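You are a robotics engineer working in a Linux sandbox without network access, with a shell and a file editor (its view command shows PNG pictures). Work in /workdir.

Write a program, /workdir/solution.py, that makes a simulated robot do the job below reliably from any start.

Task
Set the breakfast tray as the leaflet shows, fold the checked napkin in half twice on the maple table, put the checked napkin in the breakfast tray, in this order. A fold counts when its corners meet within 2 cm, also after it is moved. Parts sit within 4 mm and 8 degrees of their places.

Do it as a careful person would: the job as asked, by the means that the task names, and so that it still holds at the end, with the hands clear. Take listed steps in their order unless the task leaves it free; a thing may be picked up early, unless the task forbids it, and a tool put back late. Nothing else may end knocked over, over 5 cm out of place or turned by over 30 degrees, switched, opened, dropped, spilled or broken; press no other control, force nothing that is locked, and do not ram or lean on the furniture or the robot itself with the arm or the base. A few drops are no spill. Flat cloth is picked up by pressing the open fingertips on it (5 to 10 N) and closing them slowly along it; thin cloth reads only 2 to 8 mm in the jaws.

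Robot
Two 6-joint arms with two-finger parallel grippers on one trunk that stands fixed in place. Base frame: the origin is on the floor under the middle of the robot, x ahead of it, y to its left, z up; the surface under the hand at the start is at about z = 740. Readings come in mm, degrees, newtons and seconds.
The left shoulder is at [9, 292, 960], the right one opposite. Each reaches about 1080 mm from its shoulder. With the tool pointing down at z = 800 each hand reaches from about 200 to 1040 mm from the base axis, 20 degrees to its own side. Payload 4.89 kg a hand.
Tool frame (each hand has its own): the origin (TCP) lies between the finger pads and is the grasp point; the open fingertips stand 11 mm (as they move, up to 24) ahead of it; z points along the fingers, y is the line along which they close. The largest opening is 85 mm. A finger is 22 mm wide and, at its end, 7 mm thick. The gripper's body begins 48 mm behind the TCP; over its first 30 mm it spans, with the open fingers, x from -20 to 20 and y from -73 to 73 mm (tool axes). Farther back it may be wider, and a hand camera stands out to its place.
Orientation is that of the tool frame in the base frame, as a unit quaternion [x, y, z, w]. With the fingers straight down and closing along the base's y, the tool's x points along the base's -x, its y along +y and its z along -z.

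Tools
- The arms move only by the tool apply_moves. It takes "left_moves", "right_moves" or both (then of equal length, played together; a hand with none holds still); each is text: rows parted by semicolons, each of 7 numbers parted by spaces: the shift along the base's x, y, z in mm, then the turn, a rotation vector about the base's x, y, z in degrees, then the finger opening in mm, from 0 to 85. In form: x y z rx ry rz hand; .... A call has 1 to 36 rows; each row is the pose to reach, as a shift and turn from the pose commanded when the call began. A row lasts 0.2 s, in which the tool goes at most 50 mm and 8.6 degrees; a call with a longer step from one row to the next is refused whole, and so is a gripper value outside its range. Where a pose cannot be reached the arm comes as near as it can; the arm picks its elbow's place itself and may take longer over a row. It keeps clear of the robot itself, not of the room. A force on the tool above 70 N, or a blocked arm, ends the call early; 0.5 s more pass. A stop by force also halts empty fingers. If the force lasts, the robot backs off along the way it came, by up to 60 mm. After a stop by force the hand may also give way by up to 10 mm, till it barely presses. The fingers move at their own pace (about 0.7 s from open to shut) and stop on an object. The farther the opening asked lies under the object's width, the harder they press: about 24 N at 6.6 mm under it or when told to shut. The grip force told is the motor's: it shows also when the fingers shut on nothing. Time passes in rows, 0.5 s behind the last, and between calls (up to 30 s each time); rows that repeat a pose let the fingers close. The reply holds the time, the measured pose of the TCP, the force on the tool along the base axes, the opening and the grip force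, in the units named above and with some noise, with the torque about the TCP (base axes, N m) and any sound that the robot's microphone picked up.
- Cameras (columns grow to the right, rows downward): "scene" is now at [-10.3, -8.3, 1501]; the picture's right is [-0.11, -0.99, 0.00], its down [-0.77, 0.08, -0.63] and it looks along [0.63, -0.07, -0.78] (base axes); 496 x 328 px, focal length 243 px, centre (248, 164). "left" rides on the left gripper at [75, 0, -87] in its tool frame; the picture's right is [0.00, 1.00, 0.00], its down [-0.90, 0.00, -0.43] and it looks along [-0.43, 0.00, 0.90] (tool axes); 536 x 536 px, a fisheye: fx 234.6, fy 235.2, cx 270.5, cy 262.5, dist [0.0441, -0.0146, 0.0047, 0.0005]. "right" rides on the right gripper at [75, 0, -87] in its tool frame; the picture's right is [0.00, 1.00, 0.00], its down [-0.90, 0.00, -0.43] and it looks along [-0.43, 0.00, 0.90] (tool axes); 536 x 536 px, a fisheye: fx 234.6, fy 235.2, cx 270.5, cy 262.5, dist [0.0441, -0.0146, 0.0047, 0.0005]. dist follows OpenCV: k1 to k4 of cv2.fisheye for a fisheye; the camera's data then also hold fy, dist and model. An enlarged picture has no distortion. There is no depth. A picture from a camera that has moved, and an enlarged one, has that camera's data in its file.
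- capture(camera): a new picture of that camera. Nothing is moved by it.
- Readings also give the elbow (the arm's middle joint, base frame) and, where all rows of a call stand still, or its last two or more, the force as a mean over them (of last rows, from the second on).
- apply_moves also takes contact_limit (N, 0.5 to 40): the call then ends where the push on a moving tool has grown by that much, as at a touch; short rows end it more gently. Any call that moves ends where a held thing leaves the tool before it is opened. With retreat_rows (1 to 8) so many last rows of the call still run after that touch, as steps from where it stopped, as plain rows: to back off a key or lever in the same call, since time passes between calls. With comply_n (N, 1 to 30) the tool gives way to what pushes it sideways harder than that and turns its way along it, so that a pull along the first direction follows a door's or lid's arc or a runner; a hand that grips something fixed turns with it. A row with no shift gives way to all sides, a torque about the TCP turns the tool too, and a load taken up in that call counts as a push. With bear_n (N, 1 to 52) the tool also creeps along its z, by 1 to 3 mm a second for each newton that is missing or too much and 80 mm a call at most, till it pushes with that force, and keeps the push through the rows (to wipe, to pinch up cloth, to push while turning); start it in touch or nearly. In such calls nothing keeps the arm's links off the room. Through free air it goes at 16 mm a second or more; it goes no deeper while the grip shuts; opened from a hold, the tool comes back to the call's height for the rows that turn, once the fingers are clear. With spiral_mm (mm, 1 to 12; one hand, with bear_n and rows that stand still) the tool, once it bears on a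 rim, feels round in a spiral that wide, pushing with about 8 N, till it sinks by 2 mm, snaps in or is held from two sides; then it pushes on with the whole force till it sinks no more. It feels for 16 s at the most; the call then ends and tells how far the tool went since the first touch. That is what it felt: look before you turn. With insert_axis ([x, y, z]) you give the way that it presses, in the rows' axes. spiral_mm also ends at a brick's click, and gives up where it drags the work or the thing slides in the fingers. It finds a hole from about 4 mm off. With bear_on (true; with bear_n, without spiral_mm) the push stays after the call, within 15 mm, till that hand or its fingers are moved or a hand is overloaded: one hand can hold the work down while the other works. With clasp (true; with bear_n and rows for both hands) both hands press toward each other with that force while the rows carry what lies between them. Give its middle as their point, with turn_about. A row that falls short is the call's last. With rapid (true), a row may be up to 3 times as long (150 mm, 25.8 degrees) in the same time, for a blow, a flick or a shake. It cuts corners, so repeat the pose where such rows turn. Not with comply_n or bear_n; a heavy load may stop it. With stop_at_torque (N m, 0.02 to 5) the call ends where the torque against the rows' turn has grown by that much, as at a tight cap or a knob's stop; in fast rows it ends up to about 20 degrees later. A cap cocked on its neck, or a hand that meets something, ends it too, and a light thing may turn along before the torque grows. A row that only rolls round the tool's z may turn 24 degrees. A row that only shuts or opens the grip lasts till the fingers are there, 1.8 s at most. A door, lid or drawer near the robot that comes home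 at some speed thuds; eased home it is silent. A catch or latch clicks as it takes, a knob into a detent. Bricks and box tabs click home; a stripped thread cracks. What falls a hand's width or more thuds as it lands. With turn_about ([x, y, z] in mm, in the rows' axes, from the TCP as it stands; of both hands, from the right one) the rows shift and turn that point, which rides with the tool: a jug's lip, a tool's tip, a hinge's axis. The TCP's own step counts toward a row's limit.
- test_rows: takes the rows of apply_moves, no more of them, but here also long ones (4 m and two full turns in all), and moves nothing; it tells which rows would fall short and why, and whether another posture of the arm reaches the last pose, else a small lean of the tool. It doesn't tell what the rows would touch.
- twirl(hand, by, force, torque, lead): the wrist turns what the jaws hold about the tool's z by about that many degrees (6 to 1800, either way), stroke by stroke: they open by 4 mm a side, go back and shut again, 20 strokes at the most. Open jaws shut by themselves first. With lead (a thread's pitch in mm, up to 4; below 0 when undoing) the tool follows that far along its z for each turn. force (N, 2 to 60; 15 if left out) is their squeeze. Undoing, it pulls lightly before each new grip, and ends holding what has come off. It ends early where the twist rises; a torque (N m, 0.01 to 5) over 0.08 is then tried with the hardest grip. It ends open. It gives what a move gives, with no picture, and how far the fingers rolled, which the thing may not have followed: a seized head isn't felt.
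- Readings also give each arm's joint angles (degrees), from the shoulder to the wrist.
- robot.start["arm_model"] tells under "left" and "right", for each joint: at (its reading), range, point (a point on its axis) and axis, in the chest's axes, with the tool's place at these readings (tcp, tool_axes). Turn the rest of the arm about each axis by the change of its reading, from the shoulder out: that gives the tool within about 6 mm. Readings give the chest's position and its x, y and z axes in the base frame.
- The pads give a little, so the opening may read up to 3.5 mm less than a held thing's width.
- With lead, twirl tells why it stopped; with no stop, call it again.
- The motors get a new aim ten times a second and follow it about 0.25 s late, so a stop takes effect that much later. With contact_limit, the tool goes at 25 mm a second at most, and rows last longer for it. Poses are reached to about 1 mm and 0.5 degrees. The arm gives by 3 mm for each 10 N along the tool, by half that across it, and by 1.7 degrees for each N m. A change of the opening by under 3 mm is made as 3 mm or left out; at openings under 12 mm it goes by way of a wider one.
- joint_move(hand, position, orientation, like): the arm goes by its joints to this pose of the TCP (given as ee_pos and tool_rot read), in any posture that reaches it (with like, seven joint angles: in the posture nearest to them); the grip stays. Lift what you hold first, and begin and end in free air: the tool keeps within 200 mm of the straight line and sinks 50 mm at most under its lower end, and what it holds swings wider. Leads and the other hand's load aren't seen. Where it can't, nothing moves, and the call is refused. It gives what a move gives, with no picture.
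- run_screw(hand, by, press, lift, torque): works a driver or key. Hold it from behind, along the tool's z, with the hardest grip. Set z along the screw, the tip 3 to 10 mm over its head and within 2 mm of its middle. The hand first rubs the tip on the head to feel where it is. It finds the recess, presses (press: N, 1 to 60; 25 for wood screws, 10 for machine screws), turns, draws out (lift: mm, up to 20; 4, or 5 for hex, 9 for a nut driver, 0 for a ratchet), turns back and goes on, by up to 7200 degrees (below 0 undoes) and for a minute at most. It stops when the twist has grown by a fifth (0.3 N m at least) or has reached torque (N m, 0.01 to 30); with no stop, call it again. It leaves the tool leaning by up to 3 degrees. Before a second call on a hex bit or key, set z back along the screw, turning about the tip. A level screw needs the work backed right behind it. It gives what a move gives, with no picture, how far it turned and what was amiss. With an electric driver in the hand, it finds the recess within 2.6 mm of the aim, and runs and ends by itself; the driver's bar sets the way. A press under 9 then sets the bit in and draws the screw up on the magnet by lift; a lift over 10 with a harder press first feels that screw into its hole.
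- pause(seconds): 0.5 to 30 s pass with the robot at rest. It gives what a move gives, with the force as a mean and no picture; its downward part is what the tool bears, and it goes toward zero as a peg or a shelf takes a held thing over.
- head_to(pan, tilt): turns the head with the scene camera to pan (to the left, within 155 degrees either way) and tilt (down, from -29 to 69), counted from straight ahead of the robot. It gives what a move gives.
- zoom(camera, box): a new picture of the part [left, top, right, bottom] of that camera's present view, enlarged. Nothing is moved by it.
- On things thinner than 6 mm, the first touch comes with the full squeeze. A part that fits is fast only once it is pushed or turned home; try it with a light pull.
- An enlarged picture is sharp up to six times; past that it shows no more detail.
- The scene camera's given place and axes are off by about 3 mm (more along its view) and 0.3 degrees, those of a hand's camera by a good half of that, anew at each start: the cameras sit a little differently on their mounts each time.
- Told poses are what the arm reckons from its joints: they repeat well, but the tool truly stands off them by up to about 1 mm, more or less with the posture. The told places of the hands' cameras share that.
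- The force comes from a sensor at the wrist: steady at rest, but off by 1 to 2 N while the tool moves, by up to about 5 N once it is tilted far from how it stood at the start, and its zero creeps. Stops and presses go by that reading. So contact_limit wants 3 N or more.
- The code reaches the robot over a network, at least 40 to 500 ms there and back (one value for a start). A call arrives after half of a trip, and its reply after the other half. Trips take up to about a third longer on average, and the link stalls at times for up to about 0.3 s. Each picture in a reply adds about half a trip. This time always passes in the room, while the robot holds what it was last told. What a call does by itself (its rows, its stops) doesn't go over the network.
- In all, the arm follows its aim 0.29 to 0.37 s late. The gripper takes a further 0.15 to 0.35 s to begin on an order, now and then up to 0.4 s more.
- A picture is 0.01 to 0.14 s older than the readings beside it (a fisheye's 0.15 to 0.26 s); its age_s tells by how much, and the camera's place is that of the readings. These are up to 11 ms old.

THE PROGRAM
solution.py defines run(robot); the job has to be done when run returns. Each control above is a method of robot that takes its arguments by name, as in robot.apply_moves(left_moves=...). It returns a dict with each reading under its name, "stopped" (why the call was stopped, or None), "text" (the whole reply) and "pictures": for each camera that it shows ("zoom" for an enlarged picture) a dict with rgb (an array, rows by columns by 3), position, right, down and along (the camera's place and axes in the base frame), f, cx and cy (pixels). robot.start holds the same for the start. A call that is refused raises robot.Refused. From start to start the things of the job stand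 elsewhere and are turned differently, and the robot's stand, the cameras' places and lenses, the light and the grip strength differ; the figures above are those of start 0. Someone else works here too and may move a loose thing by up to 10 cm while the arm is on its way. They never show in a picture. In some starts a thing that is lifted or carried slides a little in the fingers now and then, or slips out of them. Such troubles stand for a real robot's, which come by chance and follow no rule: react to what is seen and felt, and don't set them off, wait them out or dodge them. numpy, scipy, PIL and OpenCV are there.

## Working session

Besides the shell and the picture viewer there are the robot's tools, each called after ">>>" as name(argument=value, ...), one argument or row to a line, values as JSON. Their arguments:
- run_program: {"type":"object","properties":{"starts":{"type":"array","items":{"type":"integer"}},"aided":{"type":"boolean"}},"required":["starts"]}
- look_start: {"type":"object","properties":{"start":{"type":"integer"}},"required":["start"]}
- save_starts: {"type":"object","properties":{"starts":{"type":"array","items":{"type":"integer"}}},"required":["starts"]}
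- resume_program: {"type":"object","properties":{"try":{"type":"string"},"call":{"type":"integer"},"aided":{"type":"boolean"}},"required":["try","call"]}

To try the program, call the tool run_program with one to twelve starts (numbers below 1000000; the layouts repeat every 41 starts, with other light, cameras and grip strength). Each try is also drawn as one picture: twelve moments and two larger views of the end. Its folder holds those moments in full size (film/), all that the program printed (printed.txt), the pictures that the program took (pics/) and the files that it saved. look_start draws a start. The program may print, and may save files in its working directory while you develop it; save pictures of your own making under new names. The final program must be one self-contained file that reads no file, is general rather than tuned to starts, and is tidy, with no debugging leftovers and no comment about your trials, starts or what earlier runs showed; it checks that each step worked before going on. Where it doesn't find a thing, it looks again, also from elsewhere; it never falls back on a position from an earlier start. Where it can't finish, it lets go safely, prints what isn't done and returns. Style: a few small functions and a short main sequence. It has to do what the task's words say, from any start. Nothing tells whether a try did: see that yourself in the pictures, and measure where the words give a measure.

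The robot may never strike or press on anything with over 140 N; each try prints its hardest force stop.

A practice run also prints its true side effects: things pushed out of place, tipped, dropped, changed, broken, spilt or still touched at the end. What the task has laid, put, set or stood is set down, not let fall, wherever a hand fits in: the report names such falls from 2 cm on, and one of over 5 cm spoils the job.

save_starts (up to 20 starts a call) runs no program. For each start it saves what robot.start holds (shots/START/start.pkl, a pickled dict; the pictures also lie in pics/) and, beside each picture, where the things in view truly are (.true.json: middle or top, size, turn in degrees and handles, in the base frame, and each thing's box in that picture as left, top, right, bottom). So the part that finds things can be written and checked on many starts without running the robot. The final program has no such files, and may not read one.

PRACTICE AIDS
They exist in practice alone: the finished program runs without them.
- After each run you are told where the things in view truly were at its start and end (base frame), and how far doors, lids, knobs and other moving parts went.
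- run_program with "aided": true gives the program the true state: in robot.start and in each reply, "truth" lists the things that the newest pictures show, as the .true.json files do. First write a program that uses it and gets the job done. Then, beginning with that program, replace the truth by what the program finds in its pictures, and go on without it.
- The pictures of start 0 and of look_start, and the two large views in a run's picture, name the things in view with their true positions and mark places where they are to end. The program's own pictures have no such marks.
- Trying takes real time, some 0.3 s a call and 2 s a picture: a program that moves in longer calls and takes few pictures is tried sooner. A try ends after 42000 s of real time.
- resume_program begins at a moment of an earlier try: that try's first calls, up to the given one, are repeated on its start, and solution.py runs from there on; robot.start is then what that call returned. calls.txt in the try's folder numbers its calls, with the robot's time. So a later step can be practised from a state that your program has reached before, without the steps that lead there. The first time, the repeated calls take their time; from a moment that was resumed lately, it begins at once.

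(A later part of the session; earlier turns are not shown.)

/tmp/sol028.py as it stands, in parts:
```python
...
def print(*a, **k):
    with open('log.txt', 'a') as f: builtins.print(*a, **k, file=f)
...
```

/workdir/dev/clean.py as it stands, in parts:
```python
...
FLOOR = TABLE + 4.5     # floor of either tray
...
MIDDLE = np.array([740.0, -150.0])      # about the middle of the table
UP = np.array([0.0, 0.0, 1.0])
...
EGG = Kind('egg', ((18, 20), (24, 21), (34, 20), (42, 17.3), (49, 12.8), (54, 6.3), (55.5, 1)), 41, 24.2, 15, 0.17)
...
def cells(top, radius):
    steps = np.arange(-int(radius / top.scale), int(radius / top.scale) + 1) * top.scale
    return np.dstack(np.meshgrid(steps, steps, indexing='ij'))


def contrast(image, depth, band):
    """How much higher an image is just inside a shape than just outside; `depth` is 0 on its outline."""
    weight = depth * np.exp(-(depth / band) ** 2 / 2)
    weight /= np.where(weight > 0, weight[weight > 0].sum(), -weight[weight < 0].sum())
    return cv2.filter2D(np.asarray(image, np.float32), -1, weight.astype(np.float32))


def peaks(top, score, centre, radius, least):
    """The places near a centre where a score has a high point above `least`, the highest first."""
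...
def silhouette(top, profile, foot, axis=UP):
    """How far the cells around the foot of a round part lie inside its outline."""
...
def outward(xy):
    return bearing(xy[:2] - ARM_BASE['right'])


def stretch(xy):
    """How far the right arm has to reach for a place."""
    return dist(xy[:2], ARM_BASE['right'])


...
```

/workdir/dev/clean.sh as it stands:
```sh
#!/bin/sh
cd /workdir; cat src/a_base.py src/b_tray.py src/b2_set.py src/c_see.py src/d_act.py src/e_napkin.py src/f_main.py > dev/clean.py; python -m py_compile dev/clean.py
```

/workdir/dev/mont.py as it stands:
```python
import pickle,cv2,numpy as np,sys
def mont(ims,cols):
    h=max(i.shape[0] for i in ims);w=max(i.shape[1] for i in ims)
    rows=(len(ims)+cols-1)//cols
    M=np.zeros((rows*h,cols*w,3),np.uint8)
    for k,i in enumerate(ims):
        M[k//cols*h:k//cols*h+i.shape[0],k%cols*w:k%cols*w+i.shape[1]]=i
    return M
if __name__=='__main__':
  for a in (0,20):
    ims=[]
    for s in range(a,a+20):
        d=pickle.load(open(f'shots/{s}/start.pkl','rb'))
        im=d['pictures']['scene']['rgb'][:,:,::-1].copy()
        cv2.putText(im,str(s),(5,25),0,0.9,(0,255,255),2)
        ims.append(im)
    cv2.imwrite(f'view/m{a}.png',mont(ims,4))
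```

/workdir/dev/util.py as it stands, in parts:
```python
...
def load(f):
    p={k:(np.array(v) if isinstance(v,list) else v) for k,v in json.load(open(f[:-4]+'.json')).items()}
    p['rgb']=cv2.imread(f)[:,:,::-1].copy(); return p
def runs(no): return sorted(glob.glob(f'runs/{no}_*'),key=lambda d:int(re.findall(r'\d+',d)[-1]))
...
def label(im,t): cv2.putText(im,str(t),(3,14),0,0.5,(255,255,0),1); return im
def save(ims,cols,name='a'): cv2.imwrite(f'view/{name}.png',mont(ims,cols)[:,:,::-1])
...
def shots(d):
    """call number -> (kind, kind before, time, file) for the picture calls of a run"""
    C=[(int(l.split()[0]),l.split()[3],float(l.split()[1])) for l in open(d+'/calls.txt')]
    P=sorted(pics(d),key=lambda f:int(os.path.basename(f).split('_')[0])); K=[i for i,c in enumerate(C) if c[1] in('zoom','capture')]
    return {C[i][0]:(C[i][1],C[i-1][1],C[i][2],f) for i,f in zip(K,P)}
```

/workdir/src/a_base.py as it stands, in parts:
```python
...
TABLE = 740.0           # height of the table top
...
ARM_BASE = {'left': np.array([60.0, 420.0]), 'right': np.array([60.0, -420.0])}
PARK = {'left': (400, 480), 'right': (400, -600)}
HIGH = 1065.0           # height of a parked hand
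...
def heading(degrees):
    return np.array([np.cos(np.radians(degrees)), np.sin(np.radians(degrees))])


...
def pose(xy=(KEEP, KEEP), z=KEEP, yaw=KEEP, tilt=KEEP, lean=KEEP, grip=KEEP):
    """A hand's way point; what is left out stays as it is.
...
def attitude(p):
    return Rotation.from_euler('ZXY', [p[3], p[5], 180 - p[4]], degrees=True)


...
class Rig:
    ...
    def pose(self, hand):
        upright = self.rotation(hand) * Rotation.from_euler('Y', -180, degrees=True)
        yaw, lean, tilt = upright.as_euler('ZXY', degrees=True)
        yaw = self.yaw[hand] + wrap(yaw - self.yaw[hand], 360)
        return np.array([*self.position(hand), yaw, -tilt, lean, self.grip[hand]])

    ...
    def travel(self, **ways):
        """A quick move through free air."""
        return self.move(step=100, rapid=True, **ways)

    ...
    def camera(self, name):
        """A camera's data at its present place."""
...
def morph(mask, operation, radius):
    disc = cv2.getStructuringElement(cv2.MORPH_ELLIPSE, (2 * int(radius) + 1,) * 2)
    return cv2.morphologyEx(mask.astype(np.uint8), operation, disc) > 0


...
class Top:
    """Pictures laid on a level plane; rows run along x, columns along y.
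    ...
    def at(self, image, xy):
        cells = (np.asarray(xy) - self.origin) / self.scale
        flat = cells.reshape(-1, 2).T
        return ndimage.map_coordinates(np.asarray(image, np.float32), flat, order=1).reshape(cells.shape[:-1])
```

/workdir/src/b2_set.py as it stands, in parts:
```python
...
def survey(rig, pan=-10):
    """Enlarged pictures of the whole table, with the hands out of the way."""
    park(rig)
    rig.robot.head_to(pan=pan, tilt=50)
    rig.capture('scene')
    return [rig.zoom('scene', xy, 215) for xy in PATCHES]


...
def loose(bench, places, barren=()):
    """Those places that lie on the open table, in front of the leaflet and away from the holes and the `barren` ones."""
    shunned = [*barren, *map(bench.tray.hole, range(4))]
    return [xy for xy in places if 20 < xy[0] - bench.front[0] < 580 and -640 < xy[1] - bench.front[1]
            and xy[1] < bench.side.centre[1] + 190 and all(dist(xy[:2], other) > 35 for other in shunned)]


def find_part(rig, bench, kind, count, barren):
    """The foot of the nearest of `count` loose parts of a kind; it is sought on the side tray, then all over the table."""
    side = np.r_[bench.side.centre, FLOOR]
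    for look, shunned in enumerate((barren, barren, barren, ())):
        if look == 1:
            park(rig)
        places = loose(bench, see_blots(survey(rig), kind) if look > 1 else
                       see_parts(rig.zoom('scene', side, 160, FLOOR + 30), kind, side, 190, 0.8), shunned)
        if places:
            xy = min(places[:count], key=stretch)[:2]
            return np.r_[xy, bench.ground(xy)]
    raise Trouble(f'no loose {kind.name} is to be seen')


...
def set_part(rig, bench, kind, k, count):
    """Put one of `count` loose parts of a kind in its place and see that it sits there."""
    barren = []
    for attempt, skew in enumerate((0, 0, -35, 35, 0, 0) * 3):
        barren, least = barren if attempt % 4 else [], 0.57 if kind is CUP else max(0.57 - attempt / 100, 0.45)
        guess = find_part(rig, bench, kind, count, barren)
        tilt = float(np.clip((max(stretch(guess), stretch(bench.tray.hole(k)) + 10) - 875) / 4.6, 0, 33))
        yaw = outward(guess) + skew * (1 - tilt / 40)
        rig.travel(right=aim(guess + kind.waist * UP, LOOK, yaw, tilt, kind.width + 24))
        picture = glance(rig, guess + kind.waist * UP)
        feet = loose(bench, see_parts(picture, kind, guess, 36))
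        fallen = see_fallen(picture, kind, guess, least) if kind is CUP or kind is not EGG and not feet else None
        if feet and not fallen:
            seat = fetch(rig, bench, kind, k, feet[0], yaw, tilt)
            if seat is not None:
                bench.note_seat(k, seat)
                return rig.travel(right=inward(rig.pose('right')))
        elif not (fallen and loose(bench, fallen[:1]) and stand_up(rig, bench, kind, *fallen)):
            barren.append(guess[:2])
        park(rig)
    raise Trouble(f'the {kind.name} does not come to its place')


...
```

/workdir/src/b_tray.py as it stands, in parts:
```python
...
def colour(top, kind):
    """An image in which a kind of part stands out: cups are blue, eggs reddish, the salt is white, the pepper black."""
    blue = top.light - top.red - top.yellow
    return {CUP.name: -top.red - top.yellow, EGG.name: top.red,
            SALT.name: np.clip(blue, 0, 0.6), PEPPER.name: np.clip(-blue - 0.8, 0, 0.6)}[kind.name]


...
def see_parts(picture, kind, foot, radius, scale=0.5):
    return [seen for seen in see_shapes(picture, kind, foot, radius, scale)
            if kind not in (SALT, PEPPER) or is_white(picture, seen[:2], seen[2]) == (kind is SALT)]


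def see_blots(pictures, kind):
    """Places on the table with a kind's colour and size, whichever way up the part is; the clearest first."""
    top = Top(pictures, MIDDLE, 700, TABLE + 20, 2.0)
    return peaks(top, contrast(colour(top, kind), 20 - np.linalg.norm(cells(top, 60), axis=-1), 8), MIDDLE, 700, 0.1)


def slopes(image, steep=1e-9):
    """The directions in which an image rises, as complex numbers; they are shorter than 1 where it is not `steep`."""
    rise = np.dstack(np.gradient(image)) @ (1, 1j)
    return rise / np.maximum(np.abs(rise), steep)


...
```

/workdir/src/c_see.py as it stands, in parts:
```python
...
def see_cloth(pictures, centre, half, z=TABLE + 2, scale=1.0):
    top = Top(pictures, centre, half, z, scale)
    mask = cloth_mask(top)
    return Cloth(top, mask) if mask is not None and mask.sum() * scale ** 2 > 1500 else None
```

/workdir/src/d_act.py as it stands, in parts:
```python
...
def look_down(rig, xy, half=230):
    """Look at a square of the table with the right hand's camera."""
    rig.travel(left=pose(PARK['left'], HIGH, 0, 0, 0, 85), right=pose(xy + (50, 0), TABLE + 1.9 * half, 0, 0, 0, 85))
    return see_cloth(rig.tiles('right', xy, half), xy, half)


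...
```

```bash
cd /workdir && sh dev/clean.sh; cat > /tmp/t.py <<'EOF'
import sys; sys.path.insert(0,'dev')
from util import *; from clean import *; from kin import Arm
import glob
st=pickle.load(open('shots/0/start.pkl','rb')); arm=Arm(st['arm_model']['right'],np.array([0,0,960.]))
def ok(way,q=None):
    q,good=arm.ik(way[:3],attitude(way).as_matrix(),arm.q0 if q is None else q)
    return good and (q>arm.lim[:,0]).all() and (q<arm.lim[:,1]).all(), q
def limit(z,out,yaw=0,tilt=0):
    q=arm.q0
    for s in range(400,1200,10):
        g,q=ok(pose(ARM_BASE['right']+s*heading(out),z,yaw,tilt,0,85),q)
        if not g: return s-10
for z in (760,800,850,910,1025,1065,1140,1215):
    print(z,[limit(z,o) for o in (-20,0,20,40)],[limit(z,o,o,20) for o in (-20,0,20)])
R=[]
for n in range(41):
    f=f'shots/{n}/pics/000_scene.true.json'
    if not os.path.exists(f): continue
    T={t['name']:t for t in json.load(open(f))['things']}
    b=T['breakfast tray']; c=np.array((b.get('centre') or b.get('top') or b.get('middle'))[:2]); k=T['checked napkin']
    R.append((round(stretch(c)),n,c.round(), round(stretch(np.array(k['centre'][:2])))))
print(sorted(R,key=lambda r:-r[0])[:14]); print(sorted(r[3] for r in R))
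print(b)
EOF
python /tmp/t.py
```

```text
760 [920, 920, 920, 920] [1000, 1000, 1000]
800 [920, 920, 920, 920] [1000, 1000, 1000]
850 [910, 910, 910, 910] [990, 990, 990]
910 [900, 900, 900, 900] [990, 990, 990]
1025 [860, 860, 860, 860] [960, 960, 960]
1065 [850, 850, 850, 850] [940, 940, 940]
1140 [810, 810, 810, 810] [910, 910, 910]
1215 [760, 760, 760, 760] [870, 870, 870]
[(871, 29, array([ 905., -632.]), 645), (856, 4, array([ 905., -556.]), 778), (841, 6, array([ 900., -458.]), 701), (838, 38, array([ 894., -505.]), 727), (815, 11, array([ 845., -638.]), 754), (803, 2, array([ 855., -530.]), 742), (795, 34, array([ 841., -568.]), 740), (775, 23, array([ 833., -478.]), 749), (756, 3, array([ 813., -483.]), 659), (739, 28, array([ 794., -508.]), 744), (724, 7, array([ 771., -555.]), 774), (721, 36, array([ 781., -395.]), 798), (694, 15, array([ 738., -567.]), 778), (694, 37, array([ 736., -576.]), 682)]
[645, 659, 682, 685, 690, 696, 701, 701, 703, 704, 705, 715, 726, 727, 729, 736, 738, 740, 741, 741, 742, 744, 745, 746, 748, 749, 754, 755, 756, 762, 772, 772, 774, 776, 778, 778, 783, 792, 798, 804]
{'name': 'breakfast tray', 'top': [669.0, -461.0, 745.0], 'size': [236.0, 238.0], 'yaw': -74.0}
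```

```bash
cd /workdir && python - <<'EOF'
import re
p='src/d_act.py'; s=open(p).read()
old='''    """Look at a square of the table with the right hand's camera."""
    rig.travel(left=pose(PARK['left'], HIGH, 0, 0, 0, 85), right=pose(xy + (50, 0), TABLE + 1.9 * half, 0, 0, 0, 85))
'''
new='''    """Look at a square of the table with the right hand's camera; the hand tilts where that is out of upright reach."""
    over = xy + (50, 0)
    tilt = np.clip((stretch(over) + half - 980) / 4.5, 0, 40)
    rig.travel(left=pose(PARK['left'], HIGH, 0, 0, 0, 85), right=pose(over, TABLE + 1.9 * half, 0, tilt, 0, 85))
'''
assert old in s; open(p,'w').write(s.replace(old,new))
EOF
sh dev/clean.sh; cat > /tmp/t.py <<'EOF'
import sys; sys.path.insert(0,'dev')
from util import *; from clean import *; from kin import Arm
st=pickle.load(open('shots/0/start.pkl','rb')); arm=Arm(st['arm_model']['right'],np.array([0,0,960.]))
def ok(way,q=None):
    q,good=arm.ik(way[:3],attitude(way).as_matrix(),arm.q0 if q is None else q)
    return good and (q>arm.lim[:,0]).all() and (q<arm.lim[:,1]).all(), q
for half in (150,210,250):
  for out in (-20,0,20,40,60):
    q=arm.q0; bad=None
    for s in range(400,1100,10):
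        over=ARM_BASE['right']+s*heading(out); tilt=np.clip((s+half-980)/4.5,0,40)
        g,q=ok(pose(over+15*heading(out),740+1.9*half,0,tilt,0,85),q)
        if not g: bad=s; break
    print(half,out,bad)
EOF
python /tmp/t.py; cat dev/util.py; cat dev/glances.py
```

```text
150 -20 1020
150 0 1030
150 20 1020
150 40 950
150 60 890
210 -20 980
210 0 990
210 20 980
210 40 950
210 60 840
250 -20 950
250 0 960
250 20 950
250 40 920
250 60 780
import json,glob,cv2,numpy as np,pickle,re,sys,os
sys.path.insert(0,os.path.dirname(__file__))
from mont import mont
def load(f):
    p={k:(np.array(v) if isinstance(v,list) else v) for k,v in json.load(open(f[:-4]+'.json')).items()}
    p['rgb']=cv2.imread(f)[:,:,::-1].copy(); return p
def runs(no): return sorted(glob.glob(f'runs/{no}_*'),key=lambda d:int(re.findall(r'\d+',d)[-1]))
def pics(d): return [f for f in sorted(glob.glob(d+'/pics/*.png')) if '/000_' not in f]
def label(im,t): cv2.putText(im,str(t),(3,14),0,0.5,(255,255,0),1); return im
def save(ims,cols,name='a'): cv2.imwrite(f'view/{name}.png',mont(ims,cols)[:,:,::-1])
def logged(d):
    """log entries of a run with the picture that was taken last before each"""
    LL=pickle.load(open(d+'/log.pkl','rb')); P=pics(d); shift=len(P)-max(x['npics'] for x in LL) if int(d.split('/')[-1][:3])<22 else 0
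    for l in LL: l['file']=P[l['npics']+shift-1] if l['npics'] else None; l['start']=int(d.split('start')[1])
    return LL
def calibrated(l):
    from scipy.spatial.transform import Rotation
    p=load(l['file'])
    if p['position'][2]<1400 and 'offset' in l:
        q=l['pose']['right']; p['position']=p['position']+Rotation.from_euler('ZXY',[q[3],q[5],180-q[4]],degrees=True).apply(l['offset'])
    return p
def shots(d):
    """call number -> (kind, kind before, time, file) for the picture calls of a run"""
    C=[(int(l.split()[0]),l.split()[3],float(l.split()[1])) for l in open(d+'/calls.txt')]
    P=sorted(pics(d),key=lambda f:int(os.path.basename(f).split('_')[0])); K=[i for i,c in enumerate(C) if c[1] in('zoom','capture')]
    return {C[i][0]:(C[i][1],C[i-1][1],C[i][2],f) for i,f in zip(K,P)}
import sys; sys.path.insert(0,'dev')
from util import *
# usage: glances.py RUN_START first last cols size: the zooms after a pause
d='runs/'+sys.argv[1]; ims=[]
for n,(k,b,t,f) in shots(d).items():
    if k=='zoom' and b=='pause' and int(sys.argv[2])<=n<=int(sys.argv[3]):
        im=load(f)['rgb']; S=int(sys.argv[5]); ims.append(label(cv2.resize(im,(S,S),interpolation=cv2.INTER_AREA),f'{n} t{t:.0f}'))
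save(ims,int(sys.argv[4]))
```

```bash
cd /workdir && python - <<'EOF'
p='src/d_act.py'; s=open(p).read()
old=s[s.index('    over = xy + (50, 0)\n'):s.index('    return see_cloth(rig.tiles')]
new='''    over = xy + (50, 0)
    slant = np.clip((stretch(over) + half - 980) / 4.5, 0, 40) * heading(outward(over))
    rig.travel(left=pose(PARK['left'], HIGH, 0, 0, 0, 85), right=pose(over, TABLE + 1.9 * half, 0, *slant, 85))
'''
open(p,'w').write(s.replace(old,new))
EOF
sh dev/clean.sh; cat > /tmp/t.py <<'EOF'
import sys; sys.path.insert(0,'dev')
from util import *; from clean import *; from kin import Arm
st=pickle.load(open('shots/0/start.pkl','rb')); arm=Arm(st['arm_model']['right'],np.array([0,0,960.]))
def ok(way,q=None):
    q,good=arm.ik(way[:3],attitude(way).as_matrix(),arm.q0 if q is None else q)
    return good and (q>arm.lim[:,0]).all() and (q<arm.lim[:,1]).all(), q
for half in (150,210,250):
  r=[]
  for out in (-20,0,20,40,60):
    q=arm.q0; bad=None
    for s in range(400,1100,10):
        over=ARM_BASE['right']+s*heading(out); sl=np.clip((s+half-980)/4.5,0,40)*heading(out)
        g,q=ok(pose(over+15*heading(out),740+1.9*half,0,*sl,85),q)
        if not g: bad=s; break
    r.append(bad)
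  print(half,r)
EOF
python /tmp/t.py; python - <<'EOF'
import sys; sys.path.insert(0,'/workdir/dev')
import os; os.chdir('/workdir')
from util import *
T=shots('runs/031_start40'); print([(n,v[0],v[1]) for n,v in T.items() if 120<n<200])
EOF
```

```text
150 [1030, 1030, 1030, 1030, 1030]
210 [990, 990, 990, 990, 990]
250 [960, 960, 960, 950, 960]
[(129, 'zoom', 'pause'), (132, 'zoom', 'pause'), (135, 'zoom', 'apply_moves'), (138, 'zoom', 'pause'), (145, 'zoom', 'pause'), (149, 'zoom', 'apply_moves'), (151, 'zoom', 'apply_moves'), (154, 'capture', 'head_to'), (155, 'zoom', 'capture'), (156, 'zoom', 'zoom'), (157, 'zoom', 'zoom'), (158, 'zoom', 'zoom'), (159, 'zoom', 'zoom'), (160, 'zoom', 'zoom'), (163, 'zoom', 'pause'), (165, 'zoom', 'apply_moves'), (167, 'zoom', 'apply_moves'), (170, 'capture', 'head_to'), (171, 'zoom', 'capture'), (172, 'zoom', 'zoom'), (173, 'zoom', 'zoom'), (174, 'zoom', 'zoom'), (175, 'zoom', 'zoom'), (176, 'zoom', 'zoom'), (179, 'zoom', 'pause'), (181, 'zoom', 'apply_moves'), (183, 'zoom', 'apply_moves'), (186, 'capture', 'head_to'), (187, 'zoom', 'capture'), (188, 'zoom', 'zoom'), (189, 'zoom', 'zoom'), (190, 'zoom', 'zoom'), (191, 'zoom', 'zoom'), (192, 'zoom', 'zoom'), (195, 'zoom', 'pause'), (197, 'zoom', 'apply_moves'), (199, 'zoom', 'apply_moves')]
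```

```bash
cd /workdir; cat > /tmp/t.py <<'EOF'
import sys; sys.path.insert(0,'dev')
from util import *; from clean import *
T=shots('runs/031_start40'); P=[load(T[n][3]) for n in range(155,161)]
top=Top(P,MIDDLE,700,TABLE+20,2.0)
def show(im,lo,hi): return np.dstack([np.clip((im-lo)/(hi-lo)*255,0,255).astype(np.uint8)[::-1,::-1]]*3)
sl=(slice(130,520),slice(100,600))
A=[top.rgb[sl][::-1,::-1].astype(np.uint8),show(top.red[sl],-.1,.3),show((top.red-np.abs(top.yellow))[sl],-.1,.3),show((top.red-top.yellow)[sl],-.1,.3)]
save([np.ascontiguousarray(cv2.resize(a,None,fx=1.5,fy=1.5)) for a in A],2)
EOF
python /tmp/t.py
```

```text
(no output)
```

View /workdir/view/a.png

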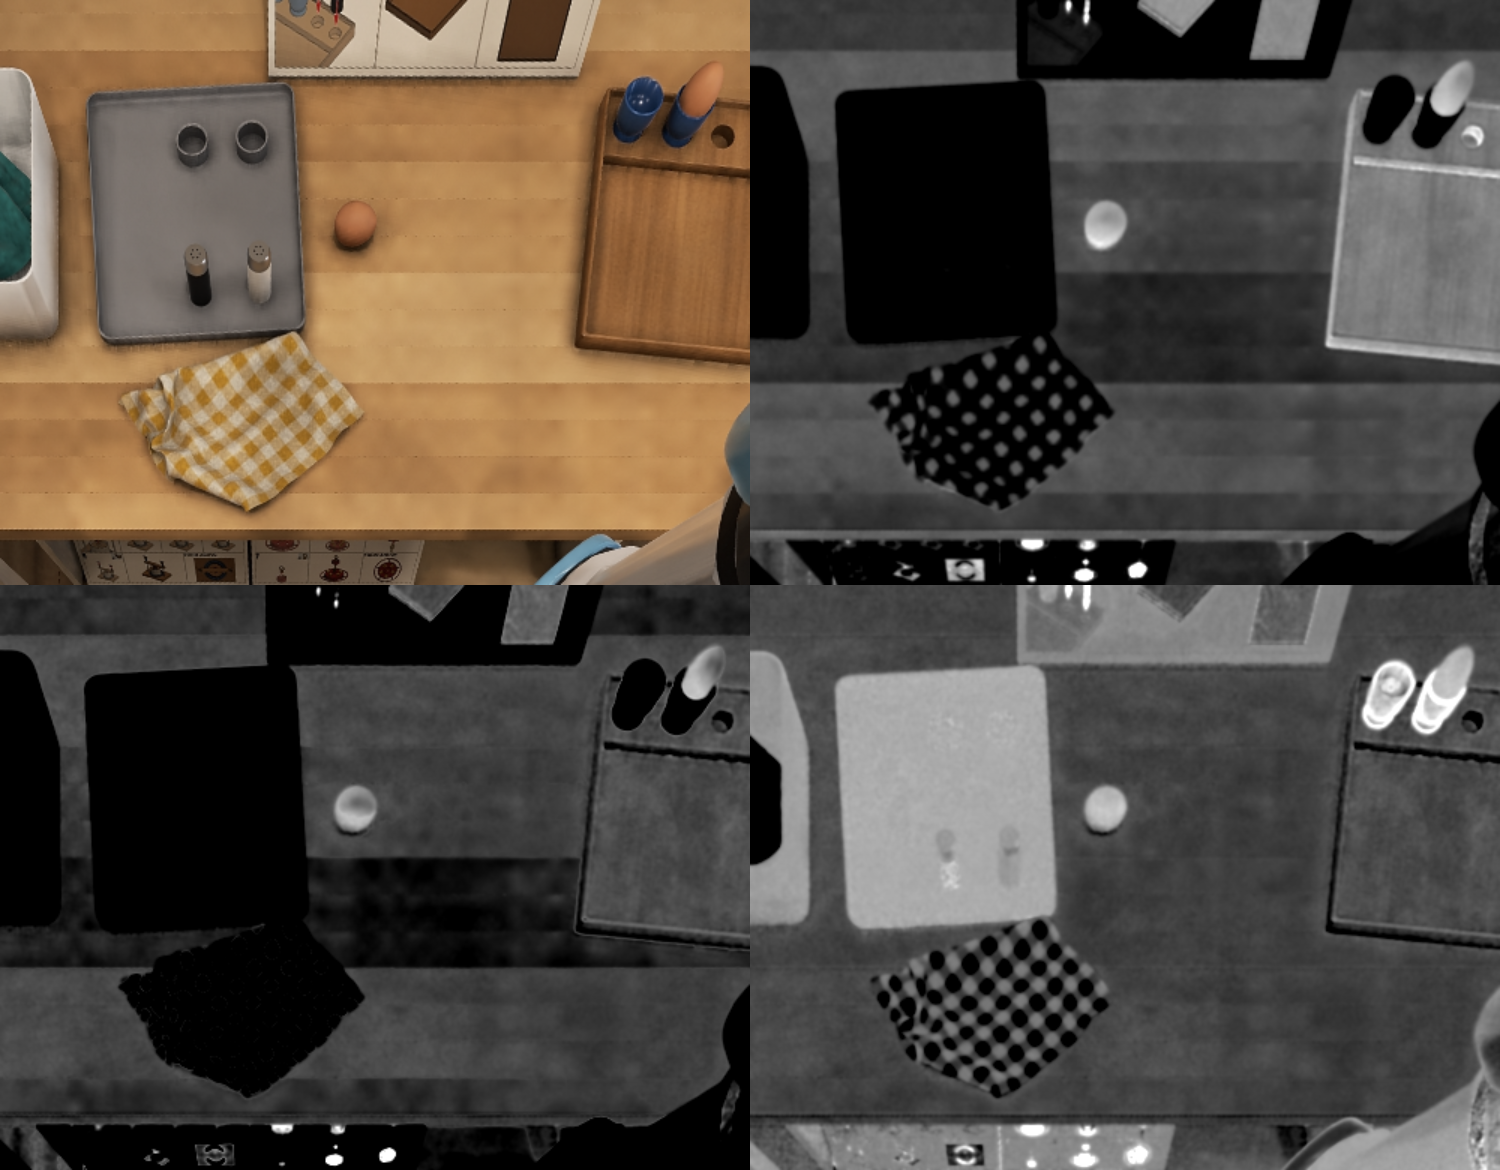

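```bash
cd /workdir && cat > /tmp/t.py <<'EOF'
import sys; sys.path.insert(0,'dev')
from util import *; from clean import *
def axis_point(p,z):
    c=p['rgb'].shape; d=p['along']+p['right']*(c[1]/2-p['cx'])/p['f']+p['down']*(c[0]/2-p['cy'])/p['f']
    return p['position']+d*(z-p['position'][2])/d[2]
def best(p,fn,radius=36,band=1.5):
    foot=axis_point(p,FLOOR+EGG.waist)-UP*EGG.waist
    top=Top([p],foot,radius+55,foot[2]+EGG.waist,0.5)
    sc=contrast(fn(top),silhouette(top,EGG.profile,foot),band); sc=np.where(morph(top.seen,cv2.MORPH_ERODE,60),sc,0)
    P=peaks(top,sc,foot,radius,0.02)
    return [(x,float(top.at(sc,x))) for x in P[:2]],top,foot
old=lambda t:t.red; new=lambda t:2*t.red-t.yellow
if __name__=='__main__':
  ims=[]
  for d,n in (('027_start0',151),('027_start10',188),('030_start19',105),('030_start26',105)):
    T=shots('runs/'+d); p=load(T[n][3]); a,top,foot=best(p,old); b,_,_=best(p,new); c,_,_=best(p,new,band=4)
    print(d,[(x.round(1),round(s,2)) for x,s in a],[(x.round(1),round(s,2)) for x,s in b],[(x.round(1),round(s,2)) for x,s in c])
    im=np.ascontiguousarray(top.rgb.astype(np.uint8))
    for r,col in ((a,(255,0,0)),(b,(0,255,0)),(c,(0,0,255))): cv2.circle(im,tuple(((r[0][0]-top.origin)*2).astype(int)[::-1].tolist()),3,col,-1)
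    ims.append(im)
  save(ims,4)
  T=shots('runs/031_start40'); P=[load(T[n][3]) for n in range(155,161)]
  top=Top(P,MIDDLE,700,TABLE+20,2.0); sc=contrast(np.maximum(new(top),0), 20 - np.linalg.norm(cells(top, 60), axis=-1), 8)
  print([(x.round(),round(float(top.at(sc,x)),2)) for x in peaks(top,sc,MIDDLE,700,0.05) if 380<x[0]<1050][:14])
EOF
python /tmp/t.py
```

```text
Traceback (most recent call last):
  File "/tmp/t.py", line 16, in <module>
    T=shots('runs/'+d); p=load(T[n][3]); a,top,foot=best(p,old); b,_,_=best(p,new); c,_,_=best(p,new,band=4)
                               ~^^^
KeyError: 151
```

View /workdir/view/a.png

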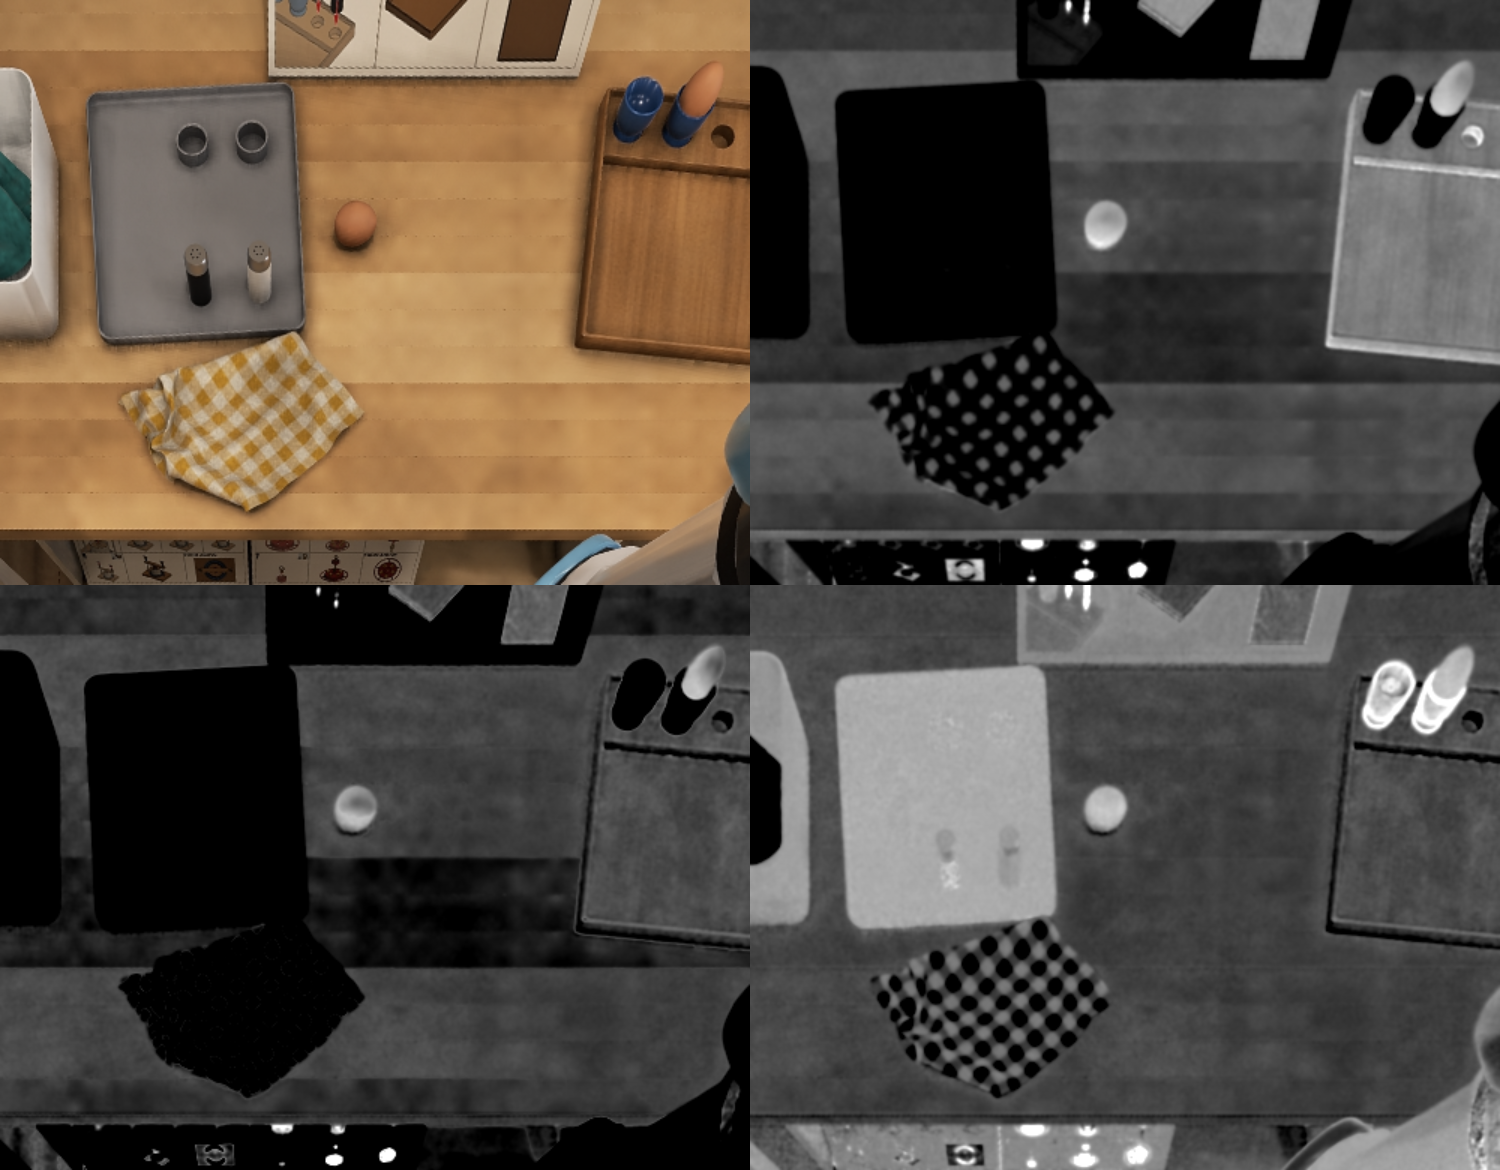

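```bash
cd /workdir && cp /tmp/t.py dev/t_eggc.py && cat > /tmp/t2.py <<'EOF'
import os; os.environ['OMP_NUM_THREADS']=os.environ['OPENBLAS_NUM_THREADS']='1'
import sys; sys.path.insert(0,'dev')
from t_eggc import *
from multiprocessing import Pool
def job(d):
    out=[]
    for n,(k,b,t,f) in shots(d).items():
        if k=='zoom' and b=='pause' and t<420:
            p=load(f)
            if abs(p['position'][2]-(768.7+150+87))>45: continue
            foot=axis_point(p,FLOOR+EGG.waist)
            if foot[1]<-200: continue
            a,top,foot=best(p,old)
            b_,_,_=best(p,new)
            out.append((d,n,t,f,a,b_,foot))
    return out
if __name__=='__main__':
    D=runs('027')+runs('030')+runs('031')
    with Pool(2) as p: R=sum(p.map(job,D),[])
    pickle.dump(R,open('/tmp/eggs.pkl','wb')); print(len(R))
EOF
time python /tmp/t2.py && python - <<'EOF'
import pickle,numpy as np
R=pickle.load(open('/tmp/eggs.pkl','rb'))
E=[r for r in R if r[4] and r[4][0][1]>0.12]; N=[r for r in R if r not in E] if 0 else [r for r in R if not(r[4] and r[4][0][1]>0.12)]
print(len(E),len(N))
for r in sorted(E,key=lambda r:r[4][0][1]): 
    a,b=r[4][0],r[5][0]
    if a[1]<0.27 or np.linalg.norm(a[0]-b[0])>0.5: print(r[0][5:],r[1],round(r[2]),round(a[1],2),round(b[1],2),(a[0]-b[0]).round(1))
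print(np.percentile([r[4][0][1] for r in E],(0,10,50,100)),np.percentile([r[5][0][1] for r in E],(0,10,50,100)))
print('no egg',np.percentile([r[5][0][1] if r[5] else 0 for r in N],(50,90,100)))
EOF
```

```text
247
41 206
031_start48 44 63 0.12 0.1 [ 7.5 60.2]
027_start25 43 45 0.12 0.1 [ 6.  64.1]
027_start1 61 84 0.12 0.08 [-1.4 -1.4]
027_start1 67 92 0.15 0.13 [-0.8 -2. ]
030_start19 98 134 0.19 0.19 [0.  4.1]
030_start19 88 121 0.2 0.2 [ 0.1 12. ]
027_start0 126 167 0.21 0.22 [ 0.3 -0.1]
030_start23 175 275 0.21 0.21 [-0.2 -0.5]
031_start46 131 209 0.22 0.23 [-0.5 -0.2]
030_start23 107 162 0.22 0.23 [0.4 0.3]
030_start26 88 123 0.22 0.24 [ 0.2 -0.2]
027_start22 93 130 0.22 0.23 [6.  3.9]
027_start10 159 231 0.23 0.23 [-0.4  0. ]
027_start0 111 145 0.24 0.24 [-0.4 -0.2]
030_start21 73 97 0.24 0.23 [0.4 0.1]
027_start0 73 93 0.24 0.25 [-0.3 -0.3]
027_start16 136 239 0.25 0.24 [5.5 4. ]
027_start33 121 188 0.25 0.25 [-0.2 -0.3]
real	0m53.451s
user	1m23.616s
sys	0m10.859s
Traceback (most recent call last):
  File "<stdin>", line 6, in <module>
IndexError: list index out of range
```

```bash
cd /workdir && sed -i 's/^old=lambda t:t.red; new=.*/old=lambda t:t.red; new=lambda t:t.red+2*np.maximum(t.red-t.yellow,0)*(t.red>-0.08)/' dev/t_eggc.py && sed -i 's/if abs(p\[.position.\]\[2\]-(768.7+150+87))>45: continue/if p["position"][2]<900: continue/' /tmp/t2.py && time python /tmp/t2.py && python - <<'EOF'
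import pickle,numpy as np
R=pickle.load(open('/tmp/eggs.pkl','rb'))
E=[r for r in R if r[4] and r[4][0][1]>0.17]; N=[r for r in R if not(r[4] and r[4][0][1]>0.17)]
print(len(E),len(N))
for r in sorted(E,key=lambda r:r[4][0][1]): 
    a,b=r[4][0],r[5][0]
    if a[1]<0.21 or np.linalg.norm(a[0]-b[0])>0.7: print(r[0][5:],r[1],round(r[2]),round(a[1],2),round(b[1],2),(a[0]-b[0]).round(1))
print(np.percentile([r[4][0][1] for r in E],(0,10,50,100)),np.percentile([r[5][0][1] for r in E],(0,10,50,100)))
print('no egg',np.percentile([r[5][0][1] if r[5] else 0 for r in N],(50,90,100)),[(r[0],r[1],round(r[5][0][1],2)) for r in N if r[5] and r[5][0][1]>0.15])
EOF
python - <<'EOF'
import sys,os; os.chdir('/workdir'); sys.path.insert(0,'dev')
from t_eggc import *
T=shots('runs/031_start40'); P=[load(T[n][3]) for n in range(155,161)]
top=Top(P,MIDDLE,700,TABLE+20,2.0); sc=contrast(np.maximum(new(top),0), 20 - np.linalg.norm(cells(top, 60), axis=-1), 8)
print([(x.round().tolist(),round(float(top.at(sc,x)),2)) for x in peaks(top,sc,MIDDLE,700,0.05) if 380<x[0]<1050][:14])
EOF
```

```text
265
44 221
030_start19 98 134 0.19 0.34 [0.  4.3]
030_start19 88 121 0.2 0.36 [ 0.1 12.1]
027_start1 139 200 0.2 0.34 [-2.2  7.6]
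027_start1 142 203 0.2 0.38 [ 0.5 -0.3]
027_start0 126 167 0.21 0.22 [ 0.2 -0.1]
027_start1 124 179 0.21 0.37 [-0.9  1.1]
027_start1 104 147 0.21 0.38 [-0.9 -0.4]
031_start46 131 209 0.22 0.4 [-0.7 -0.2]
027_start22 93 130 0.22 0.41 [5.9 3.7]
027_start1 89 124 0.24 0.36 [-10.6  22.2]
[([941.0, -579.0], 0.39), ([771.0, -121.0], 0.34), ([976.0, -597.0], 0.28), ([1017.0, -335.0], 0.13), ([1016.0, -377.0], 0.12), ([1049.0, -221.0], 0.1), ([629.0, -435.0], 0.09), ([915.0, -529.0], 0.09), ([611.0, -653.0], 0.06), ([1003.0, 477.0], 0.06), ([947.0, -467.0], 0.06), ([867.0, -543.0], 0.05), ([615.0, -567.0], 0.05), ([919.0, -459.0], 0.05)]
real	0m54.176s
user	1m24.155s
sys	0m11.429s
Traceback (most recent call last):
  File "<stdin>", line 6, in <module>
IndexError: list index out of range
```

```bash
cd /workdir && python - <<'EOF'
import sys; sys.path.insert(0,'dev')
from t_eggc import *
R=pickle.load(open('/tmp/eggs.pkl','rb'))
E=[r for r in R if r[4] and r[4][0][1]>0.17]; N=[r for r in R if not(r[4] and r[4][0][1]>0.17)]
ims=[]
for r in E:
    a,b=r[4][0],(r[5] or [(np.zeros(2),0)])[0]
    if np.linalg.norm(a[0]-b[0])>0.7 and len(ims)<15:
        print(r[0][5:],r[1],round(r[2]),round(a[1],2),round(b[1],2),(a[0]-b[0]).round(1), r[6].round())
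        _,top,_=best(load(r[3]),old); im=np.ascontiguousarray(top.rgb.astype(np.uint8))
        for x,col in ((a[0],(255,0,0)),(b[0],(0,255,0))): cv2.circle(im,tuple(((x-top.origin)*2).astype(int)[::-1].tolist()),3,col,-1)
        ims.append(label(cv2.resize(im,(280,280)),r[0][5:]+f' {r[1]}'))
save(ims,5)
print('no egg',np.percentile([r[5][0][1] if r[5] else 0 for r in N],(50,90,100)),[(r[0],r[1],round(r[5][0][1],2)) for r in N if r[5] and r[5][0][1]>0.15])
EOF
```

```text
027_start1 89 124 0.24 0.36 [-10.6  22.2] [ 780. -191.  744.]
027_start1 104 147 0.21 0.38 [-0.9 -0.4] [ 779. -191.  744.]
027_start1 124 179 0.21 0.37 [-0.9  1.1] [ 754. -146.  744.]
027_start1 139 200 0.2 0.34 [-2.2  7.6] [ 754. -145.  744.]
027_start16 83 144 0.27 0.44 [3.2 2.3] [798.  47. 744.]
027_start16 136 239 0.25 0.26 [5.2 4. ] [806. 121. 744.]
027_start22 93 130 0.22 0.41 [5.9 3.7] [817.  46. 744.]
027_start25 87 111 0.29 0.48 [2.  1.1] [807.   6. 744.]
027_start25 140 180 0.27 0.27 [3.4 2.4] [809.  83. 744.]
027_start29 83 118 0.28 0.51 [-1.  -0.8] [805.   8. 744.]
030_start19 88 121 0.2 0.36 [ 0.1 12.1] [636.   9. 744.]
030_start19 98 134 0.19 0.34 [0.  4.3] [644.  21. 744.]
030_start21 73 97 0.24 0 [845.9  49.9] [815.  45. 744.]
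030_start23 160 251 0.25 0.26 [5.1 2.1] [850.  63. 744.]
030_start35 78 130 0.29 0.47 [2.5 1.8] [810.  14. 744.]
no egg [0.06427713 0.09676727 0.27096257] [('runs/027_start1', 67, 0.16), ('runs/027_start7', 115, 0.25), ('runs/030_start21', 111, 0.25), ('runs/030_start35', 101, 0.27), ('runs/031_start48', 130, 0.25), ('runs/031_start70', 111, 0.27), ('runs/031_start74', 115, 0.25)]
```

View /workdir/view/a.png

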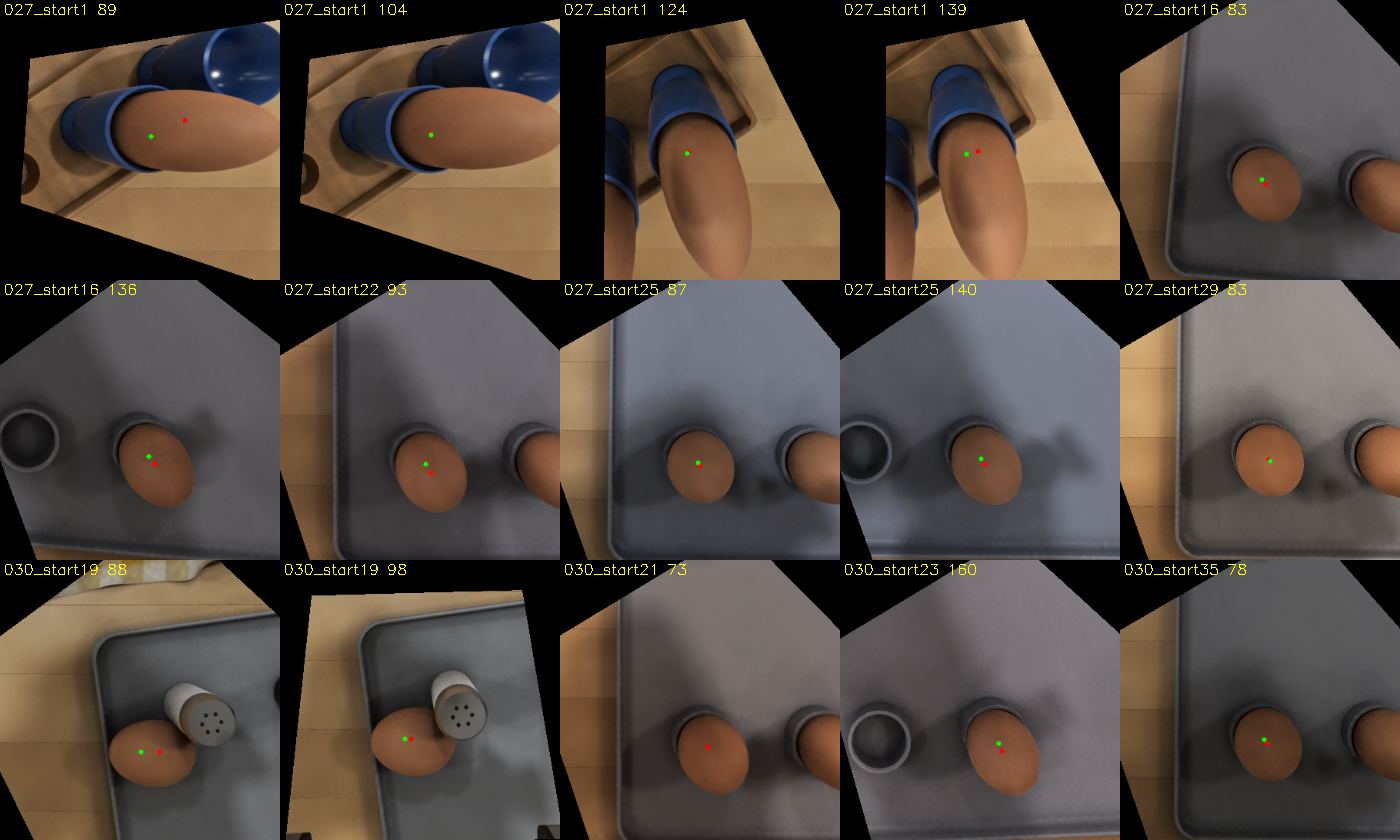

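```bash
cd /workdir && python - <<'EOF'
p='src/b_tray.py'; s=open(p).read()
old=s[s.index('def see_blots'):s.index('def slopes')]
new='''def see_blots(pictures, kind, centre, radius):
    """Places with a kind's colour and size, whichever way up the part is; the clearest first."""
    top = Top(pictures, centre, radius + 50, TABLE + 20, 2.0)
    pink = np.maximum(top.red - top.yellow, 0) * (top.red > -0.08)      # tells an egg from wood
    score = contrast(2.5 * pink if kind is EGG else colour(top, kind), 20 - np.linalg.norm(cells(top, 60), axis=-1), 8)
    return peaks(top, score, centre, radius, 0.1)


'''
open(p,'w').write(s.replace(old,new))
p='src/b2_set.py'; s=open(p).read()
s=s.replace("see_blots(survey(rig), kind) if","see_blots(survey(rig), kind, MIDDLE, 650) if")
old='''        feet = loose(bench, see_parts(picture, kind, guess, 36))
'''
new='''        feet = loose(bench, see_parts(picture, kind, guess, 36))
        if kind is EGG and not feet:
            feet = [np.r_[xy, guess[2]] for xy in loose(bench, see_blots([picture], kind, guess, 36))]
'''
assert old in s
open(p,'w').write(s.replace(old,new))
EOF
sh dev/clean.sh; python - <<'EOF'
import sys,os; os.chdir('/workdir'); sys.path.insert(0,'dev')
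from t_eggc import *
T=shots('runs/031_start40'); P=[load(T[n][3]) for n in range(155,161)]
print([x.round().tolist() for x in see_blots(P,EGG,MIDDLE,650) if 380<x[0]<1000])
R=pickle.load(open('/tmp/eggs.pkl','rb')); ims=[]; fp=[]
for r in R:
    egg=r[4] and r[4][0][1]>0.17
    p=load(r[3]); b=see_blots([p],EGG,r[6],36)
    if b and not egg or r[0].endswith('030_start19') and r[1] in (88,98):
        top=Top([p],r[6],90,760,0.5); im=np.ascontiguousarray(top.rgb.astype(np.uint8))
        cv2.circle(im,tuple(((b[0]-top.origin)*2).astype(int)[::-1].tolist()),3,(0,255,0),-1); ims.append(label(cv2.resize(im,(240,240)),r[0][5:]+f' {r[1]}'))
print(len(ims)); save(ims[:18],6)
EOF
```

```text
[[939.0, -581.0], [781.0, -129.0], [976.0, -598.0], [393.0, -590.0], [383.0, -572.0]]Traceback (most recent call last):
  File "<stdin>", line 11, in <module>
IndexError: list index out of range
```

View /workdir/view/a.png

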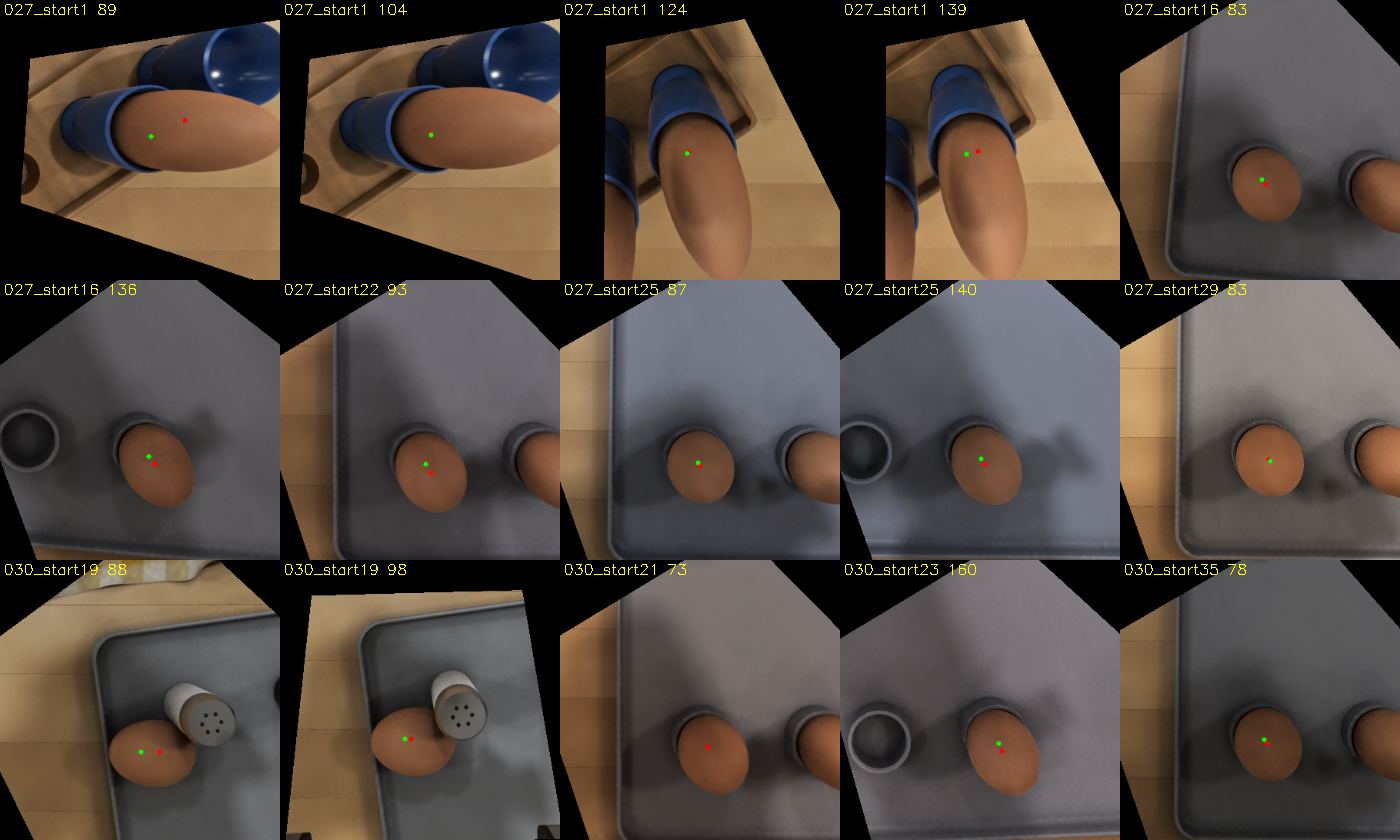

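```bash
cd /workdir && python - <<'EOF'
import sys,os; os.chdir('/workdir'); sys.path.insert(0,'dev')
from t_eggc import *
R=pickle.load(open('/tmp/eggs.pkl','rb')); ims=[]; fp=[]
for r in R:
    p=load(r[3]); egg=see_parts(p,EGG,r[6],60); b=see_blots([p],EGG,r[6],60)
    if b and (not egg or r[0].endswith('030_start19') and r[1] in (88,98)):
        top=Top([p],r[6],90,760,0.5); im=np.ascontiguousarray(top.rgb.astype(np.uint8))
        cv2.circle(im,tuple(((b[0]-top.origin)*2).astype(int)[::-1].tolist()),3,(0,255,0),-1); ims.append(label(cv2.resize(im,(240,240)),r[0][5:]+f' {r[1]}'))
print(len(ims)); save(ims[:18],6)
EOF
```

```text
7
```

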